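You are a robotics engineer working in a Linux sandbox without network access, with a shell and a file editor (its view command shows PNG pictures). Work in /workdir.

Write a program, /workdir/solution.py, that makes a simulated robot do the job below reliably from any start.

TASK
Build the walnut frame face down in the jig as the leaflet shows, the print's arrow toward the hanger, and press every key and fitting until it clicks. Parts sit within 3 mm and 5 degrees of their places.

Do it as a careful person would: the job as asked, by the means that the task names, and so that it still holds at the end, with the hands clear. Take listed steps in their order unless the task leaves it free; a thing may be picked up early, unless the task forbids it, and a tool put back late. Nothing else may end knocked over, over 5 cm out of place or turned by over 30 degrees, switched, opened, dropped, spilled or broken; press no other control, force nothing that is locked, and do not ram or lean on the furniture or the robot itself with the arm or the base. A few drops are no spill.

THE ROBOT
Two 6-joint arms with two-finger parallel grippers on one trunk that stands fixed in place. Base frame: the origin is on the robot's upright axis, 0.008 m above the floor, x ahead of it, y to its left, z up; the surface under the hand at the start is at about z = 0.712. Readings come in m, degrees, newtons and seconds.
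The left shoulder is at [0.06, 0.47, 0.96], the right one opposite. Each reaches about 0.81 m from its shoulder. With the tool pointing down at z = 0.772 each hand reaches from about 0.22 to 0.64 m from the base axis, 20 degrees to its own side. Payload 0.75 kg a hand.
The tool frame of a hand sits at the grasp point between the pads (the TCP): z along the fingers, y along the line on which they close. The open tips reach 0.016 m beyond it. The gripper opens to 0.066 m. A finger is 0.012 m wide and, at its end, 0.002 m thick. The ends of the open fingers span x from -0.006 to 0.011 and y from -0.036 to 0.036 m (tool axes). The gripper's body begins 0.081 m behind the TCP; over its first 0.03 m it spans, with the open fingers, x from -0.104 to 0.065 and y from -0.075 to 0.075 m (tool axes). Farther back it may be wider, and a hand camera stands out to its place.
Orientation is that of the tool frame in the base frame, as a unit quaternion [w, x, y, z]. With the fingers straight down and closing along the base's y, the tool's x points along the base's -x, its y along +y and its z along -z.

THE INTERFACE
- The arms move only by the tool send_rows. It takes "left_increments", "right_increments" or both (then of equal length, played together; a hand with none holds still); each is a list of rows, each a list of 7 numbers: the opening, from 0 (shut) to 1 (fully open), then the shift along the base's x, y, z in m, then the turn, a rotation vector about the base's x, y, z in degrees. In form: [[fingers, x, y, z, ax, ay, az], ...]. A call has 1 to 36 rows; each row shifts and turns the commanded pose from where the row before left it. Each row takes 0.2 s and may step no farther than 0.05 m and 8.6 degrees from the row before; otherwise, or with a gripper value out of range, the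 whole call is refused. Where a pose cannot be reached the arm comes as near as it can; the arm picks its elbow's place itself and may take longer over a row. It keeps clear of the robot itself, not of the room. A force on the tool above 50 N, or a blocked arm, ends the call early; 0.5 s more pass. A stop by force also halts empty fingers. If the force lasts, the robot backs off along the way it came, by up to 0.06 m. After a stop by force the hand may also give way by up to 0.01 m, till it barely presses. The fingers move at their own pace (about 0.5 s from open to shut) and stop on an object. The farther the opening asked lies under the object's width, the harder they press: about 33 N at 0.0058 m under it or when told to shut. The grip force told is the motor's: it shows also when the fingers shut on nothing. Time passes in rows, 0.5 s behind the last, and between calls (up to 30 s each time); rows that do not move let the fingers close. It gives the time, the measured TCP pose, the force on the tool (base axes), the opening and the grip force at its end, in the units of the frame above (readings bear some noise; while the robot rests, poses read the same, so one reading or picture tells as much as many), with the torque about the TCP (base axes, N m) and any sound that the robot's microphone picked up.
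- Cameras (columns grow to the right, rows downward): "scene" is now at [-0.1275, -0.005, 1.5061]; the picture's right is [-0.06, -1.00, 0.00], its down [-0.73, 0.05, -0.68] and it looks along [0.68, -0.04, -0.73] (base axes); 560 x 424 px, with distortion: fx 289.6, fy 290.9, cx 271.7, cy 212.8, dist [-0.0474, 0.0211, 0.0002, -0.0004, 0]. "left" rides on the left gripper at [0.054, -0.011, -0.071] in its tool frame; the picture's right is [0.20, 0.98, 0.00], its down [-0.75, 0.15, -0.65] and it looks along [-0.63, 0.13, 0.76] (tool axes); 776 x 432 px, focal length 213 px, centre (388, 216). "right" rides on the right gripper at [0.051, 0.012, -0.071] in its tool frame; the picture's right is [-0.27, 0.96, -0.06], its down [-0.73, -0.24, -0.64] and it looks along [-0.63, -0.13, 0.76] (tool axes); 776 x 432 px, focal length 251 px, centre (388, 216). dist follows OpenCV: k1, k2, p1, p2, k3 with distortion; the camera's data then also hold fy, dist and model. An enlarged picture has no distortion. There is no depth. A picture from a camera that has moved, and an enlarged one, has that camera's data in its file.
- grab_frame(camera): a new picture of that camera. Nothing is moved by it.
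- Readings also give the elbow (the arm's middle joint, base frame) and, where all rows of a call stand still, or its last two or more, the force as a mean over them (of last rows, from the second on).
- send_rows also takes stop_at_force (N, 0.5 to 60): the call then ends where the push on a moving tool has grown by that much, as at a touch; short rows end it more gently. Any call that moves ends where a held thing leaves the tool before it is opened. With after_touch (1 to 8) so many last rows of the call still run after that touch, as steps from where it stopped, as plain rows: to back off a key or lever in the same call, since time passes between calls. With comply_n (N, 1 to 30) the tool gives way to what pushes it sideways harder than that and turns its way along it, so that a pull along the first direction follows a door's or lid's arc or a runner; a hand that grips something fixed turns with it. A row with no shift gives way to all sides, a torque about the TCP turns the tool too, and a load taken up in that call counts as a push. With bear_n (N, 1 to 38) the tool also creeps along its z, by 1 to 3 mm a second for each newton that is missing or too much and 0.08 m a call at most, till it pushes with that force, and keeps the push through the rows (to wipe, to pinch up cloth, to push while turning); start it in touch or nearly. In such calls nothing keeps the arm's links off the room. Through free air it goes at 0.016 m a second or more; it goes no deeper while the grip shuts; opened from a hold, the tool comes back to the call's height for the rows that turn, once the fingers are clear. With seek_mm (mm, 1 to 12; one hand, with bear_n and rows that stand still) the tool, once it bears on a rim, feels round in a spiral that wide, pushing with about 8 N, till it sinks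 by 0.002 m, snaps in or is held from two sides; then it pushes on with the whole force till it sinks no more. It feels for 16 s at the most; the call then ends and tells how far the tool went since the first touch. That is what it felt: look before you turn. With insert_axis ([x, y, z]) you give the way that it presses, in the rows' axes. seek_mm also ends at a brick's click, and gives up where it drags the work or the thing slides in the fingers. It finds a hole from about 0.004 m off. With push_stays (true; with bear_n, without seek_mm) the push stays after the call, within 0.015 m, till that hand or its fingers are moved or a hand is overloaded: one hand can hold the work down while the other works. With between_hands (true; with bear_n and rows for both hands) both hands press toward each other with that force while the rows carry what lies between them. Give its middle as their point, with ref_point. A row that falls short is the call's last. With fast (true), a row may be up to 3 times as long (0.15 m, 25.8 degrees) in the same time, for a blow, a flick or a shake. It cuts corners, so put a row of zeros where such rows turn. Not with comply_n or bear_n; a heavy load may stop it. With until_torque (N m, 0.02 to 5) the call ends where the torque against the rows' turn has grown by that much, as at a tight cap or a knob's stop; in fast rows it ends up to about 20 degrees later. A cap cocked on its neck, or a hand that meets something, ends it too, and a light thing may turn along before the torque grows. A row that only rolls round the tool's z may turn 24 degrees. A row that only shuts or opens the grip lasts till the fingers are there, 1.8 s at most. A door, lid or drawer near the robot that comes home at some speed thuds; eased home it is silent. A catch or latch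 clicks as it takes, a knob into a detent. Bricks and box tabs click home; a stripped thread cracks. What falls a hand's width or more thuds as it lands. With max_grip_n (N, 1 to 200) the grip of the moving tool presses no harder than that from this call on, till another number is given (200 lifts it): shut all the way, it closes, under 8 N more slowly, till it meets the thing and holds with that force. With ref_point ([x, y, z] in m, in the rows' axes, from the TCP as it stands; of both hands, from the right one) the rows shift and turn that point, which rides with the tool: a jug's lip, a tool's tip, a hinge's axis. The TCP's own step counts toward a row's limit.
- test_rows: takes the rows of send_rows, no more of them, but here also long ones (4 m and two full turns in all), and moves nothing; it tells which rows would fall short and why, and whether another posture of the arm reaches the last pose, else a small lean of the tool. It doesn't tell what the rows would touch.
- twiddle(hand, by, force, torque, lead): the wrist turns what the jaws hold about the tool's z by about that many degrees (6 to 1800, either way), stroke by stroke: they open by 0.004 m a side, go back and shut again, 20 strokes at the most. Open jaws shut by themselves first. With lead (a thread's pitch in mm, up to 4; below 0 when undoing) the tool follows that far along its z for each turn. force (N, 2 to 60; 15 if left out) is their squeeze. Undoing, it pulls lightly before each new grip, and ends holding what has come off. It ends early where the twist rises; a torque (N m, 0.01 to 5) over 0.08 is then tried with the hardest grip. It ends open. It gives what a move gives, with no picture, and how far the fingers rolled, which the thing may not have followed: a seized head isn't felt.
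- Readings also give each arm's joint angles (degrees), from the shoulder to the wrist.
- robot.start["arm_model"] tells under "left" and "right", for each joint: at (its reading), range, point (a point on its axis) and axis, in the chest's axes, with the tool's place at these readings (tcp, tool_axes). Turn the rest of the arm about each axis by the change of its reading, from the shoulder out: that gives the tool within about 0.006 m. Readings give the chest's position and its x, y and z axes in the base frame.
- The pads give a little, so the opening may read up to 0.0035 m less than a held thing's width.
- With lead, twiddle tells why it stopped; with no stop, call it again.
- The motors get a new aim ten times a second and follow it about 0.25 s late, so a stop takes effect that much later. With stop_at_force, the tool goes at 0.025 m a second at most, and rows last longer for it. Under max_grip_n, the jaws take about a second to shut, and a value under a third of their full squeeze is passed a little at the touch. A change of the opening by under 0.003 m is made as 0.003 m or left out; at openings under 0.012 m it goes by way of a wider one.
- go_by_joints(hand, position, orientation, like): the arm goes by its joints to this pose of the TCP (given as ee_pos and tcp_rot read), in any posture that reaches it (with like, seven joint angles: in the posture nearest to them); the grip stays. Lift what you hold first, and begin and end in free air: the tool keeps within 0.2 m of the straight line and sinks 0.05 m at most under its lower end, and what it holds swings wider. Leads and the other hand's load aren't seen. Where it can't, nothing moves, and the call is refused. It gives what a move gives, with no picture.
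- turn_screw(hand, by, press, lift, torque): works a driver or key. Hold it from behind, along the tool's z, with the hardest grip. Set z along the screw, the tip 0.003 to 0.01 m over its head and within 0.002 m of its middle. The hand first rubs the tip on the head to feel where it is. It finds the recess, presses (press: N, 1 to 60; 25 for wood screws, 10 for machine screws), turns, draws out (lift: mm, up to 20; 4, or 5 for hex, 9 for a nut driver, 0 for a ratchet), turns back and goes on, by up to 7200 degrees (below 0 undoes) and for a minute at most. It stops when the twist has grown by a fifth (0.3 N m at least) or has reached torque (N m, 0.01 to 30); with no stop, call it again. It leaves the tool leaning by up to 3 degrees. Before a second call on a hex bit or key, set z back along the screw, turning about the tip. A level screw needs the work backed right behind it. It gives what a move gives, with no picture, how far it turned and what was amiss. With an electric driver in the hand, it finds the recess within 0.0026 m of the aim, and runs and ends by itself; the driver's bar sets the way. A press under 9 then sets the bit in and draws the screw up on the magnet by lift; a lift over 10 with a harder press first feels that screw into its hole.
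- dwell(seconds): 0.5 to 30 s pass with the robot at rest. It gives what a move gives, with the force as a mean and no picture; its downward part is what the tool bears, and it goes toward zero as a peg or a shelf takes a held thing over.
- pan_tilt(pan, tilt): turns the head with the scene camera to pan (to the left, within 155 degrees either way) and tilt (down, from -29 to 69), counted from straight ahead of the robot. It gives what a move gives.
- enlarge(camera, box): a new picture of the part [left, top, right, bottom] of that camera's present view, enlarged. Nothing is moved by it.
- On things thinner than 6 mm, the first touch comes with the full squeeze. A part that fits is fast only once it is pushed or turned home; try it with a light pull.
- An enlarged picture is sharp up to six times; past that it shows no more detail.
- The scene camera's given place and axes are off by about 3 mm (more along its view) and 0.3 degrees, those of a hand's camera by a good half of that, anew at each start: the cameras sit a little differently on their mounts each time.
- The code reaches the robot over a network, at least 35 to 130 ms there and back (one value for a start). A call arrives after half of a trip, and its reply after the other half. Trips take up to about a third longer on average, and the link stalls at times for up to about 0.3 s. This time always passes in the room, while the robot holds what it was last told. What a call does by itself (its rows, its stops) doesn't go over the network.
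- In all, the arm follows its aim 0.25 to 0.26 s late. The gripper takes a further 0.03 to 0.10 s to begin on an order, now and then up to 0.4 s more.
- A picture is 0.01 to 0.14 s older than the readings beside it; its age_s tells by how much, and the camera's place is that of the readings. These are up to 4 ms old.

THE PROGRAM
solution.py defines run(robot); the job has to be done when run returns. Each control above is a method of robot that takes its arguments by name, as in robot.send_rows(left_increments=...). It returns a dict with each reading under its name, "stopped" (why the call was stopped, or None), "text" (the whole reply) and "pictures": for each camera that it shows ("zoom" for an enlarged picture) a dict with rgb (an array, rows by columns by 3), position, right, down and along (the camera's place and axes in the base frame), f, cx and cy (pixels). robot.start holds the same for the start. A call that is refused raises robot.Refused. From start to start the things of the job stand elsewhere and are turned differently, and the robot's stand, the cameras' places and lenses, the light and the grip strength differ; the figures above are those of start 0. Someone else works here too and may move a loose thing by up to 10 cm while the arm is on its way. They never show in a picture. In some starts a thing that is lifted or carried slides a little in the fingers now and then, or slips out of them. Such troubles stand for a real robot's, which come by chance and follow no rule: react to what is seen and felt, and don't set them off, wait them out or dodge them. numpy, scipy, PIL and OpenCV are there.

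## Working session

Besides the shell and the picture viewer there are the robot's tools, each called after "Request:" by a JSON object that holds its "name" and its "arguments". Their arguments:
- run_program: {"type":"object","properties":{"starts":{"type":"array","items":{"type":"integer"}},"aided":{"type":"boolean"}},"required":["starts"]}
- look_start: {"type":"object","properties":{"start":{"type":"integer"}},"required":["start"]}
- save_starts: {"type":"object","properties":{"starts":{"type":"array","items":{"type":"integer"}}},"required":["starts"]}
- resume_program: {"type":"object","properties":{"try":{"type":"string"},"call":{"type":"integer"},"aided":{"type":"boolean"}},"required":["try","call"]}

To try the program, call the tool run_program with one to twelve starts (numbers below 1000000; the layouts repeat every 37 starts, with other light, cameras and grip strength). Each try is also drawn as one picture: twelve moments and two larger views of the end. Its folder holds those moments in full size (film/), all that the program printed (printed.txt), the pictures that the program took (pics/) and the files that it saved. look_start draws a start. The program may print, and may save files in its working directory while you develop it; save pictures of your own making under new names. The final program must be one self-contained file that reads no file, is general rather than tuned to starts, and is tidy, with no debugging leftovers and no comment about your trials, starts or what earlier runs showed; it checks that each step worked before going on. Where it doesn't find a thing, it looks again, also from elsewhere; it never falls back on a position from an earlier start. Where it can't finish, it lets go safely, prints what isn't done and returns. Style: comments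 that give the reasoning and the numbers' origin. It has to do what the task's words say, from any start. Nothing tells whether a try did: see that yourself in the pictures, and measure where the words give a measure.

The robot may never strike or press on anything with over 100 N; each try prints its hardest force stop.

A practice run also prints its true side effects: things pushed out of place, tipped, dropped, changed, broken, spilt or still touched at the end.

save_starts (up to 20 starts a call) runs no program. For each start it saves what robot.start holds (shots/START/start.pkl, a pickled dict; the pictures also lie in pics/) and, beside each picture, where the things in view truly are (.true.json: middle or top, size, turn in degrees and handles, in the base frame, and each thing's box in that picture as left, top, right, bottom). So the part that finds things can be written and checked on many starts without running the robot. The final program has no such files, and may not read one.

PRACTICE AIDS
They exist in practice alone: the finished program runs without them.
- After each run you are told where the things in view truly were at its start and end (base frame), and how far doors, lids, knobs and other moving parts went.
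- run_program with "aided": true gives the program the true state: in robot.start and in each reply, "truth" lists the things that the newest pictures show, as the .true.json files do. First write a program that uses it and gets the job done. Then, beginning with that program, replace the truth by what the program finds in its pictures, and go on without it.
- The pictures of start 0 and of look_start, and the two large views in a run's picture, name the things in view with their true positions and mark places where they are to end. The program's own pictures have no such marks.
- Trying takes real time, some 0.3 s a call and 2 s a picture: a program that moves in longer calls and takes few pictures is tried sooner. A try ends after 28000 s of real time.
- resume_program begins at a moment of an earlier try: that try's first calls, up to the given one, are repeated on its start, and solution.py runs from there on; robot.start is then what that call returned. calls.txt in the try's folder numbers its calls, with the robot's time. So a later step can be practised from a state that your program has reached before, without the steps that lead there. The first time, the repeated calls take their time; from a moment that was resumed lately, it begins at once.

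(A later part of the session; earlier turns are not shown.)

```bash
cd /workdir && wc -l src/*.py && grep -n "def seen_at" -A40 src/80_job.py
```

```text
   163 src/10_geometry.py
   159 src/20_shapes.py
   304 src/30_vision.py
    62 src/40_kinematics.py
   327 src/50_arm.py
   273 src/60_bench.py
   106 src/70_calibration.py
   166 src/75_grasps.py
   817 src/80_job.py
    13 src/90_run.py
  2390 total
330:    def seen_at(self, seat, arm, part):
331-        """Whether a part that was let go shows at its seat. It counts as mounted only if it has also gone in."""
332-        there, match = self.close_look(arm, part, seat)
333-        note("  AT", there[:3, 3] / MM, tilt_of(there) / DEG)
334-        seen = match > (0.66 if part.kind == "key" else 0.45) and norm(there[:2, 3]) < 3 * MM
335-        seat.part, self.mounted = part, [p for p in self.mounted if p is not part]
336-        if seen and there[2, 3] < seat.depth - 1.5 * MM:
337-            self.mounted.append(part)
338-        return seen
339-
340-    def confirm(self, seat, arm, part):
341-        if not self.seen_at(seat, arm, part):
342-            self.astray = part, arm
343-        if part not in self.mounted:
344-            raise Trouble(f"the {part.kind} is not in its seat")
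345-
346-    def insert(self, seat):
347-        """Start a key in its socket, or a fitting on its studs, and let it drop."""
348-        if seat.part in self.mounted:
349-            return
350-        part, started = self.choose(seat.kind), shift(EZ * (seat.depth - 3 * MM))
351-        # Where the hand lacks room or reach, the seat's clearance lets the part start at a slant.
352-        slants = [(0, 0)] + list(itertools.product((6, 11), range(0, 360, 90)))
353-        arm, place = self.fetch(part, [(angle, seat.T @ started @ turn(rot(EZ * way * DEG) @ EX * angle * DEG)) for angle, way in slants])
354-        started = inv(seat.T) @ place
355-        self.carry(arm, place, 0.015)
356-        if not self.check_hold(arm, arm.look(apply(arm.pose, TIP), part.shape.radius + 0.02), place):
357-            raise Trouble(f"the {part.kind} has shifted in the fingers")
358-        self.link.seat = seat
359-        self.close_look(arm, part, seat)
360-        arm.lower_to(shift(6 * MM * EZ) @ seat.T @ started @ inv(part.T), part.T[:3, 3], MM)
361-        self.close_look(arm, part, seat)
362-        # The height is measured to about 2 mm, so a part that seems barely in is rubbed round once more.
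363-        for swing, deep in zip((0, 1.5, 2.5, 3.5, 2, 3, 4.5), (4.5, 3, 2.5, 2, 2, 2, 2)):
364-            goal, point = seat.T @ started @ inv(part.T), part.T[:3, 3]
365-            if swing:
366-                miss = arm.miss(goal, point)[:3]
367-                ring = [rot(EZ * k * 60 * DEG) @ unit(miss * (1, 1, 0)) * swing * MM for k in range(7)]
368-                arm.rub([miss + offset for offset in ring] + [miss], 3, point)
369-            else:
370-                arm.straight(goal, -0.5 * EZ, 0.003)
```

```bash
cd /workdir && sed -n 1,329p src/80_job.py
```

```text
# ---------------------------------------------------------------------------------------------
# The job.
# ---------------------------------------------------------------------------------------------

class Worker:
    def __init__(self, robot):
        self.link, self.bench = Link(robot), Bench()
        self.arms = self.left, self.right = [Arm(self.link, self.bench, side) for side in ("left", "right")]
        self.lens = robot.start["pictures"]["scene"]
        self.frame = {}         # the mouldings in the jig, by the number of their side
        self.mounted = []       # all parts that are in their places
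        self.chosen = self.source = None    # the part in work, and where it was last taken from
        self.astray = None      # a part that was lost, and the arm that lost it
        self.shunned = []       # parts that no hand could get at
        self.sheet_way = ()     # the stances planned for the sheet in work
        self.eye = None         # the true pose of the head's camera

    def overview(self):
        """The whole bench from the head, in eight enlarged tiles, with both arms out of the way."""
        for arm in self.arms:
            arm.park()
        lens = self.lens
        centre, half = np.array([lens["cx"], lens["cy"]]), lens["f"] * np.array([0.2, 0.15])
        middles = [centre + lens["f"] * np.array([u, v]) for v in (-0.12, 0.14) for u in (-0.51, -0.17, 0.17, 0.51)]
        return stitched([self.link.picture("scene", np.r_[m - half, m + half]) for m in middles])

    def prepare(self):
        self.link.call("pan_tilt", pan=0, tilt=52)
        self.lens = self.link.picture("scene")
        view = self.overview()
        self.bench.survey(view)
        Calibration(self.bench, self.arms).run()
        fit([view], self.bench.bodies, self.bench.of("jig", "rack", "long", "short"), [([view], spread(15, 15, 0.3, 0.3))], (25, 10, 3))
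        self.eye = view.T
        self.review()
        # Parts that the head can't see are looked for now, so that nothing is set down on them.
        for kind, count in LOOSE.items():
            while len(self.bench.of(kind)) < count and self.search(kind):
                pass

    def review(self):
        """Look over the bench anew, and follow the loose parts that someone has moved."""
        bench, view = self.bench, self.overview()
        view.T = self.eye
        for kind in LOOSE:
            bodies, known = bench.bodies, [b for b in bench.of(kind) if b not in self.mounted]
            bench.bodies = [b for b in bodies if b not in known]
            seen = bench.seek(view, kind, len(known)) if known else []
            bench.bodies = bodies
            while seen:
                old, new = min(itertools.product(known, seen), key=lambda pair: norm(pair[0].middle - pair[1].middle))
                if 0.01 < norm(old.middle - new.middle) < 0.12:
                    note("MOVED", kind, old.middle / MM, new.middle / MM)
                    old.T = new.T
                known.remove(old)
                seen.remove(new)

    # ----- finding and taking a part

    def hold_up(self, arm, view, things, doubt=spread(1.2, 1.2, 0.3, 0.3), reaches=(8, 4, 3)):
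        """Fit things, given with their doubts, and with them the tool's true pose, which the arm takes over."""
        views = view if isinstance(view, list) else [view]
        bodies = self.bench.bodies + arm.riders()
        groups = [(list(key) if isinstance(key, tuple) else [key], leeway) for key, leeway in things.items()]
        found = fit(views, bodies, sum((group for group, _ in groups), [self.bench.jig]), [(views, doubt)] + groups, reaches)
        arm.trim = views[0].T @ inv(arm.chain.tool(arm.joints))
        return found

    def spot(self, arm, part):
        """Look at a part from close by; returns whether it lies about where it was thought to."""
        large = part.kind in ("long", "short")
        view = arm.look() if large else arm.look(part.middle, part.shape.radius + 0.012)
        before = part.T
        match = self.bench.settle(view, part, 8 * MM, arm.riders(), (0, 20, -20) if part.kind == "key" else (0,), spread(4, 0, 0, 8))
        if match < ENOUGH - 0.04:
            part.T = before
            return False
        self.hold_up(arm, view, {part: spread(3, 0, 0, 3)})
        if part.kind == "hanger" and part.T[2, 2] > 0.9 and roughness(view, part, 1) > roughness(view, part, -1):
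            part.T = part.T @ turn(EZ * math.pi)
        return True

    def find_again(self, part, arm):
        """Find a part that is not where it was: in the seat it was over, by this hand's camera, or else by the others."""
        seat = self.link.seat
        if seat and seat.kind == part.kind and seat.part not in self.mounted:
            part.T = seat.T @ shift(seat.depth * EZ)
            arm = self.hover(part)[0]
            if self.seen_at(seat, arm, part):
                return
        self.bench.bodies.remove(part)
        view = arm.look_sharply()
        self.hold_up(arm, view, {})
        found = self.bench.seek(view, part.kind, 1, arm.riders(), fallen=True) or self.search(part.kind, fallen=True)
        snap(view, self.bench.bodies + arm.riders(), found); note("AGAIN", [(f.middle / MM, tilt_of(f.T) / DEG) for f in found])
        if not found:
            raise Trouble(f"a {part.kind} is no longer where it was")
        part.T, part.hand = found[0].T, None
        self.bench.bodies[self.bench.bodies.index(found[0])] = part

    def search(self, kind, fallen=False):
        """Find one more part of this kind: from the head, or else from the hands, first where the head can't see."""
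        bench, view = self.bench, self.overview()
        view.T = self.eye
        found = bench.seek(view, kind, 1, (), fallen)
        x, y = np.meshgrid(np.arange(-0.23, 0.27, 0.012), np.arange(-0.46, 0.5, 0.012))
        grid = apply(bench.jig.T, np.c_[x.ravel(), y.ravel(), np.full(x.size, -0.01)])
        bare = np.min([b.distance(grid) for b in bench.bodies], 0) > 0.012
        bare &= np.min([norm(grid[:, :2] - arm.shoulder[:2]) for arm in self.arms], 0) < 0.73
        bare &= (x.ravel() < 0.12) | (np.abs(apply(inv(bench.of("leaflet")[0].T), grid)[:, 1]) > 0.22)

        def shows(view, riders=(), limit=9):
            uv = view.project(grid)
            some = np.flatnonzero(view.inside(uv, 20) & (norm(grid - view.camera[:3, 3]) < limit))
            seen = np.zeros(len(grid), np.uint8)
            seen[some] = view.cast([*bench.bodies, bench.deck, *riders], uv[some])[0] == 9
            return bare & (cv2.erode((seen | ~bare).reshape(x.shape), np.ones((2, 2))).ravel() > 0)

        wanted, vantages = np.where(shows(view), 0.03, 1.0), []
        for arm, azimuth, lean, roll in itertools.product(() if found else self.arms, range(0, 61, 12), (10, 35), (-135, -90, 90, 135)):
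            heading = -arm.sign * azimuth
            over = (arm.shoulder + rot(EZ * heading * DEG) @ EX * (0.3 + lean / 90)) * (1, 1, 0) + EZ * (bench.table + 0.19)
            T = arm.within_reach(pose(tool_axes(heading, lean, roll), over))
            if arm.room(arm.reach(T)) > 0.025:
                vantages.append((shows(View(arm.lens, T, arm.mount, arm.side), arm.riders(), 0.42), arm, T))
        for _ in range(0 if found else 6):
            seen, arm, T = max(vantages, key=lambda vantage: vantage[0] @ wanted)
            wanted[seen] *= 0.01
            self.other(arm).park()
            arm.travel(T, WIDEST)
            view = arm.look_sharply()
            fit([view], bench.bodies + arm.riders(), bench.of("jig", "rack"), [([view], spread(3, 3, 0.5, 0.5))], (15, 6, 3))
            found = bench.seek(view, kind, 1, arm.riders(), fallen)
            snap(view, bench.bodies + arm.riders(), bench.bodies)
            if found:
                break
        note("found", kind, [f.middle / MM for f in found])
        return found

    def take(self, part, how):
        """Close the fingers on the part; returns False if it turns out to lie otherwise than planned."""
        part.T = how.place
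        arm, relative = how.arm, inv(part.T) @ how.T
        self.other(arm).park()
        over = apply(part.T, part.shape.corners)[:, 2].max() - apply(how.T, TIP)[2]
        arm.travel(arm.within_reach(shift(EZ * (over + 0.022)) @ how.T), how.span + 0.012 + 2.5 * how.play)
        if not self.spot(arm, part):
            self.astray = part, arm
            raise Trouble(f"a {part.kind} is no longer where it was")
        if part.kind in ROUND and abs(part.T[2, 2]) > 0.9:
            part.T[:3, :3] = how.place[:3, :3]
        if abs(difference(part.T, how.place)[5]) > 15 * DEG:
            return False
        arm.opening = how.span + 2 * how.play
        goal = part.T @ relative
        arm.straight(shift(EZ * (over + 8 * MM)) @ goal)
        miss = arm.lower_to(goal, tries=3)
        if norm(miss[:2]) > 3.5 * MM or miss[2] < -3 * MM:
            raise Trouble(f"the fingers did not get around the {part.kind}")
        width = arm.grip(0)
        fits = -4 * MM < width - how.grasp.width < 2 * MM
        if fits or (part.kind == "key" and 4 * MM < width < 0.018):     # a key that has caught by its corners is moved on
            # The fingers have centred and squared the part between them.
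            inside, pinch = inv(arm.pose) @ part.T, apply(how.grasp.T, TIP)
            up, across = unit(inside[:3, 2] * (1, 0, 1)), how.grasp.T[:3, 1]
            R = np.c_[cross(EY, up), EY, up] @ np.c_[cross(across, EZ), across, EZ].T
            self.bench.bodies.remove(part)
            part.T, part.hand, arm.held = pose(R, apply(inside, pinch) * (1, 0, 1) - R @ pinch), arm.side, part
            self.source = arm.pose @ part.T
        if not fits:
            raise Trouble(f"the fingers closed to {width / MM:.0f} mm on the {part.kind}")
        return True

    def other(self, arm):
        return self.right if arm is self.left else self.left

    def let_go(self, arm, play=4 * MM):
        part = arm.held
        part.T, part.hand, arm.held = arm.pose @ part.T, None, None
        self.bench.bodies.append(part)
        arm.grip(arm.width + 3 * MM + 2 * play)

    def carry(self, arm, place, height):
        """Bring the load to this height above place."""
        arm.travel(arm.within_reach(shift(height * EZ) @ place @ inv(arm.held.T)))

    def check_hold(self, arm, view, place):
        """Find how the load sits, where it may have slid or turned between the pads by more than a fit can follow.
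        Returns whether it is seen there, and can still be brought to place."""
        part, bodies, tries = arm.held, self.bench.bodies + arm.riders(), []
        planned, pixels = part.T, view.f / norm(TIP - arm.mount[:3, 3])

        def fitted(T):
            part.T = T
            share, count = [fit([view], bodies, [part], [([part], IN_HAND)], (max(8, pixels * 2 * MM), 4, 3))[part] for _ in range(2)][1]
            return share * count / (count + 3), part.T

        best = fitted(planned)
        for x, z, tilt in itertools.product((-8, -4, 0, 4, 8), range(-12, 10, 3), range(-30, 31, 10)) if best[0] < 0.75 else ():
            part.T = shift(TIP + np.array([x, 0, z]) * MM) @ turn(EY * tilt * DEG) @ shift(-TIP) @ planned
            tries.append((slide(view, [Edges(view, part, bodies, 6)], pixels * MM, max(1, round(pixels * 0.7 * MM)))[1], part.T))
        for _, T in sorted(tries, key=lambda t: -t[0])[:8]:
            match, T = fitted(T)
            best = max(best, (match - 0.08, T), key=lambda b: b[0])
        match, part.T = best
        off = difference(part.T @ inv(planned) @ shift(TIP), shift(TIP))
        note("  hold", round(match, 2), len(tries), tw(off))
        if match < 0.4 or norm(off[3:]) > 12 * DEG:
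            return False
        return bool((norm(off[:3]) < 2.5 * MM and norm(off[3:]) < 5 * DEG) or as_held(arm, [(0, place)]))

    def set_down(self, arm, place):
        part = arm.held
        self.carry(arm, place, 0.015)
        self.check_hold(arm, arm.look(), place)
        arm.straight(place @ inv(part.T), -2 * EZ, 0.008)
        if arm.miss(place @ inv(part.T), TIP)[2] < -9 * MM:
            raise Trouble(f"something lies where the {part.kind} was to be set down")
        self.let_go(arm)
        part.T = shift((part.T - place)[:3, 3] * (1, 1, 0)) @ place

    def plan_leg(self, part, places):
        """The next leg of the part's way. Sheets that leave the hand no room are first slid along their slots."""
        bench, standing = self.bench, [s for s in self.bench.of(*SHEETS) if s not in self.mounted]
        best, slid, poses = next_leg(self.arms, part, places), None, [s.T for s in standing]
        if part.kind == "key" and standing and (best[0] == math.inf or best[1].cramp > 1):
            # At 50 mm aside, a sheet's middle is still 25 mm inside the rack.
            for (goals, extra), aside in itertools.product(((places, 3), (free_spots(bench, part), 40)), bench.mm(-50, 50, 0)):
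                for sheet in standing:
                    sheet.T = bench.sheet_in_slot(sheet.kind, aside).T
                leg = next_leg(self.arms, part, goals) if best[0] > extra else best
                if leg[0] + extra < best[0]:
                    best, slid = (leg[0] + extra, *leg[1:3], leg[3] and goals is places), aside
            for sheet, T in zip(standing, poses):
                sheet.T = T
        if best[0] == math.inf:
            self.shunned.append(part)
            raise Trouble(f"no hand can bring the {part.kind} to its place")
        for sheet in standing if slid is not None else ():
            self.slide_sheet(sheet, slid)
        return best[1:]

    def fetch(self, part, places):
        """Take the part in a grasp in which it can be put at one of its places; returns the arm and that pose."""
        for _ in range(7):
            taking, leaving, arrives = self.plan_leg(part, places)
            if self.take(part, taking):
                if arrives:
                    return taking.arm, leaving.place
                self.set_down(taking.arm, leaving.place)
        raise Trouble(f"the {part.kind} could not be taken the right way")

    # ----- step 2: the mouldings

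    def lay_moulding(self, side):
        """The stops leave it about 1 mm all round, less than the arm can aim for, so it is rubbed into place."""
        bench, seat, part = self.bench, self.bench.sides()[side], self.choose("short" if side % 2 else "long")
        edge = shift(bench.mm(0, DIM["width"], 0))
        # Where the arms are too short for the far one, it is set down rolled back, or short of its place.
        places = [(angle / 4 + short / 5, seat @ edge @ shift(short * MM * EY) @ turn(-EX * angle * DEG) @ inv(edge))
                  for angle in (0, 8, 16) for short in (0, 10, 20)]
        arm, place = self.fetch(part, places if side == 0 else places[:1])
        # A long one comes down inside its place, clear of the stops; a short one outside, clear of the long ones.
        along, aside = seat[:3, 0], seat[:3, 1] * (4 * MM if part.kind == "long" else -2.5 * MM)
        self.carry(arm, shift(aside) @ place, bench.mm(DIM["stop_z" if part.kind == "long" else "height"]) + 0.012)
        view = arm.look()
        if not self.check_hold(arm, view, place):
            raise Trouble("a moulding has shifted in the fingers")
        self.hold_up(arm, view, {part: IN_HAND, **{m: spread(0.7, 0, 0, 0.3) for m in self.frame.values()}})
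        arm.lower_to(shift(aside + EZ * (bench.mm(DIM["stop_z"]) + 4 * MM)) @ place @ inv(part.T), tries=0)
        if part.kind == "short":
            arm.straight(shift(EZ * bench.mm(DIM["stop_z"] - 2)) @ place @ inv(part.T), -EZ)
        for swing in (0, 3, 4.5, 6):
            goal, point = place @ inv(part.T), apply(part.T, bench.mm(0, 15, 0))
            if swing:
                miss = arm.miss(goal, point)[:3] + (0.5 * aside if part.kind == "long" else seat[:3, 1] * swing * 0.3 * MM)
                arm.rub([miss + along * k * swing * MM for k in (0.5, 1, 0, -1, 0)], 3, point)
            if arm.miss(goal, point)[2] > -bench.mm(DIM["stop_z"] - 2.5) or (part.kind == "long" and not swing):
                arm.straight(shift(0.5 * aside * (part.kind == "long")) @ goal, -2 * EZ, 0.008)
            self.hold_up(arm, arm.look(), {part: IN_HAND, **{m: spread(0.7, 0, 0, 0.3) for m in self.frame.values()}})
            ends = apply(inv(place) @ arm.pose @ part.T, [part.shape.high * (1, 0, 0), part.shape.high * (-1, 0, 0)])
            note("ends", ends[:, 2] / MM, tw(arm.miss(place @ inv(part.T), point)), arm.reading("force"))
            if ends[:, 2].max() < 6 * MM:
                break
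        else:
            raise Trouble("a moulding did not go down between the stops")
        goal = place @ inv(part.T)
        arm.straight(shift(-0.4 * aside * (part.kind == "long")) @ goal, -EZ)
        note("final", tw(arm.miss(goal, point)), arm.reading("force"))
        self.let_go(arm)
        part.T = seat @ shift(EY * (apply(inv(seat) @ part.T, edge[:3, 3]) - edge[:3, 3])[1])
        for pushes_left in (3, 2, 1, 0):
            arm.rise(0.05)
            view = arm.look()
            bench.settle(view, part, 0.02, arm.riders(), (0, 3, -3, 6, -6), spread(4, 0, 0, 2))
            part.T = part.T @ shift(-EX * (inv(seat) @ part.T)[0, 3])       # so wide a search can slip lengthwise
            self.hold_up(arm, view, {part: spread(2.5, 0, 0, 1.2), **{m: spread(0.7, 0, 0, 0.3) for m in self.frame.values()}})
            inward = apply(inv(seat) @ part.T, [part.shape.high * (k, 0, 0) for k in (1, -1)])[:, 1]
            note("inward", inward / MM)
            if part.kind == "short" or inward.max() < 1.5 * MM or not pushes_left:
                break
            # Pushed at its middle, it goes out until both its ends are at the stops.
            arm = self.shove(part, *(apply(seat @ edge, (0, y, 2 * MM)) for y in (inward.mean(), -3 * MM)))
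            part.T = seat
        off = difference(part.T, seat)
        note("LAID", tw(off))
        if norm(off[:2]) > 3.5 * MM or abs(off[5]) > 2 * DEG:
            raise Trouble(f"a moulding lies {norm(off[:2]) / MM:.0f} mm and {abs(off[5]) / DEG:.0f} degrees off its place")
        self.frame[side] = part
        self.mounted.append(part)

    # ----- steps 3, 8 and 9: keys and fittings

    def close_look(self, arm, part, seat):
        """Measure a part against its seat; returns the part's pose in the seat's frame, and the match."""
        things = {body: spread(0.7, 0.2 * (body.kind == "backing"), 0, 0.3) for body in seat.bodies}
        views = [arm.look(), arm.look(apply(seat.T, EZ * (seat.depth + 5 * MM)), part.shape.radius + 0.015)]
        free, yaw = IN_HAND if part.hand else spread(1, 3, 3, 2), yaw_of(inv(seat.T) @ part.T)
        tries = [(self.hold_up(arm, views, {part: free, **things})[part][0], part.T)]
        if not part.hand and tries[0][0] < 0.8:     # one that was let go may have stuck at any height
            for height in np.arange(0, seat.depth + MM, 2 * MM):
                part.T = seat.T @ flat(0, 0, height, yaw)
                tries.append((fit(views, self.bench.bodies + arm.riders(), [part], [([part], free)], (6, 4, 3))[part][0], part.T))
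        match, part.T = max(tries, key=lambda t: t[0])
        note("  tries", np.round([t[0] for t in tries], 2), round(standout(views[1], part, self.bench.bodies + arm.riders())[1], 2), part.kind) if not part.hand else 0
        return inv(seat.T) @ (arm.pose @ part.T if part.hand else part.T), match
```

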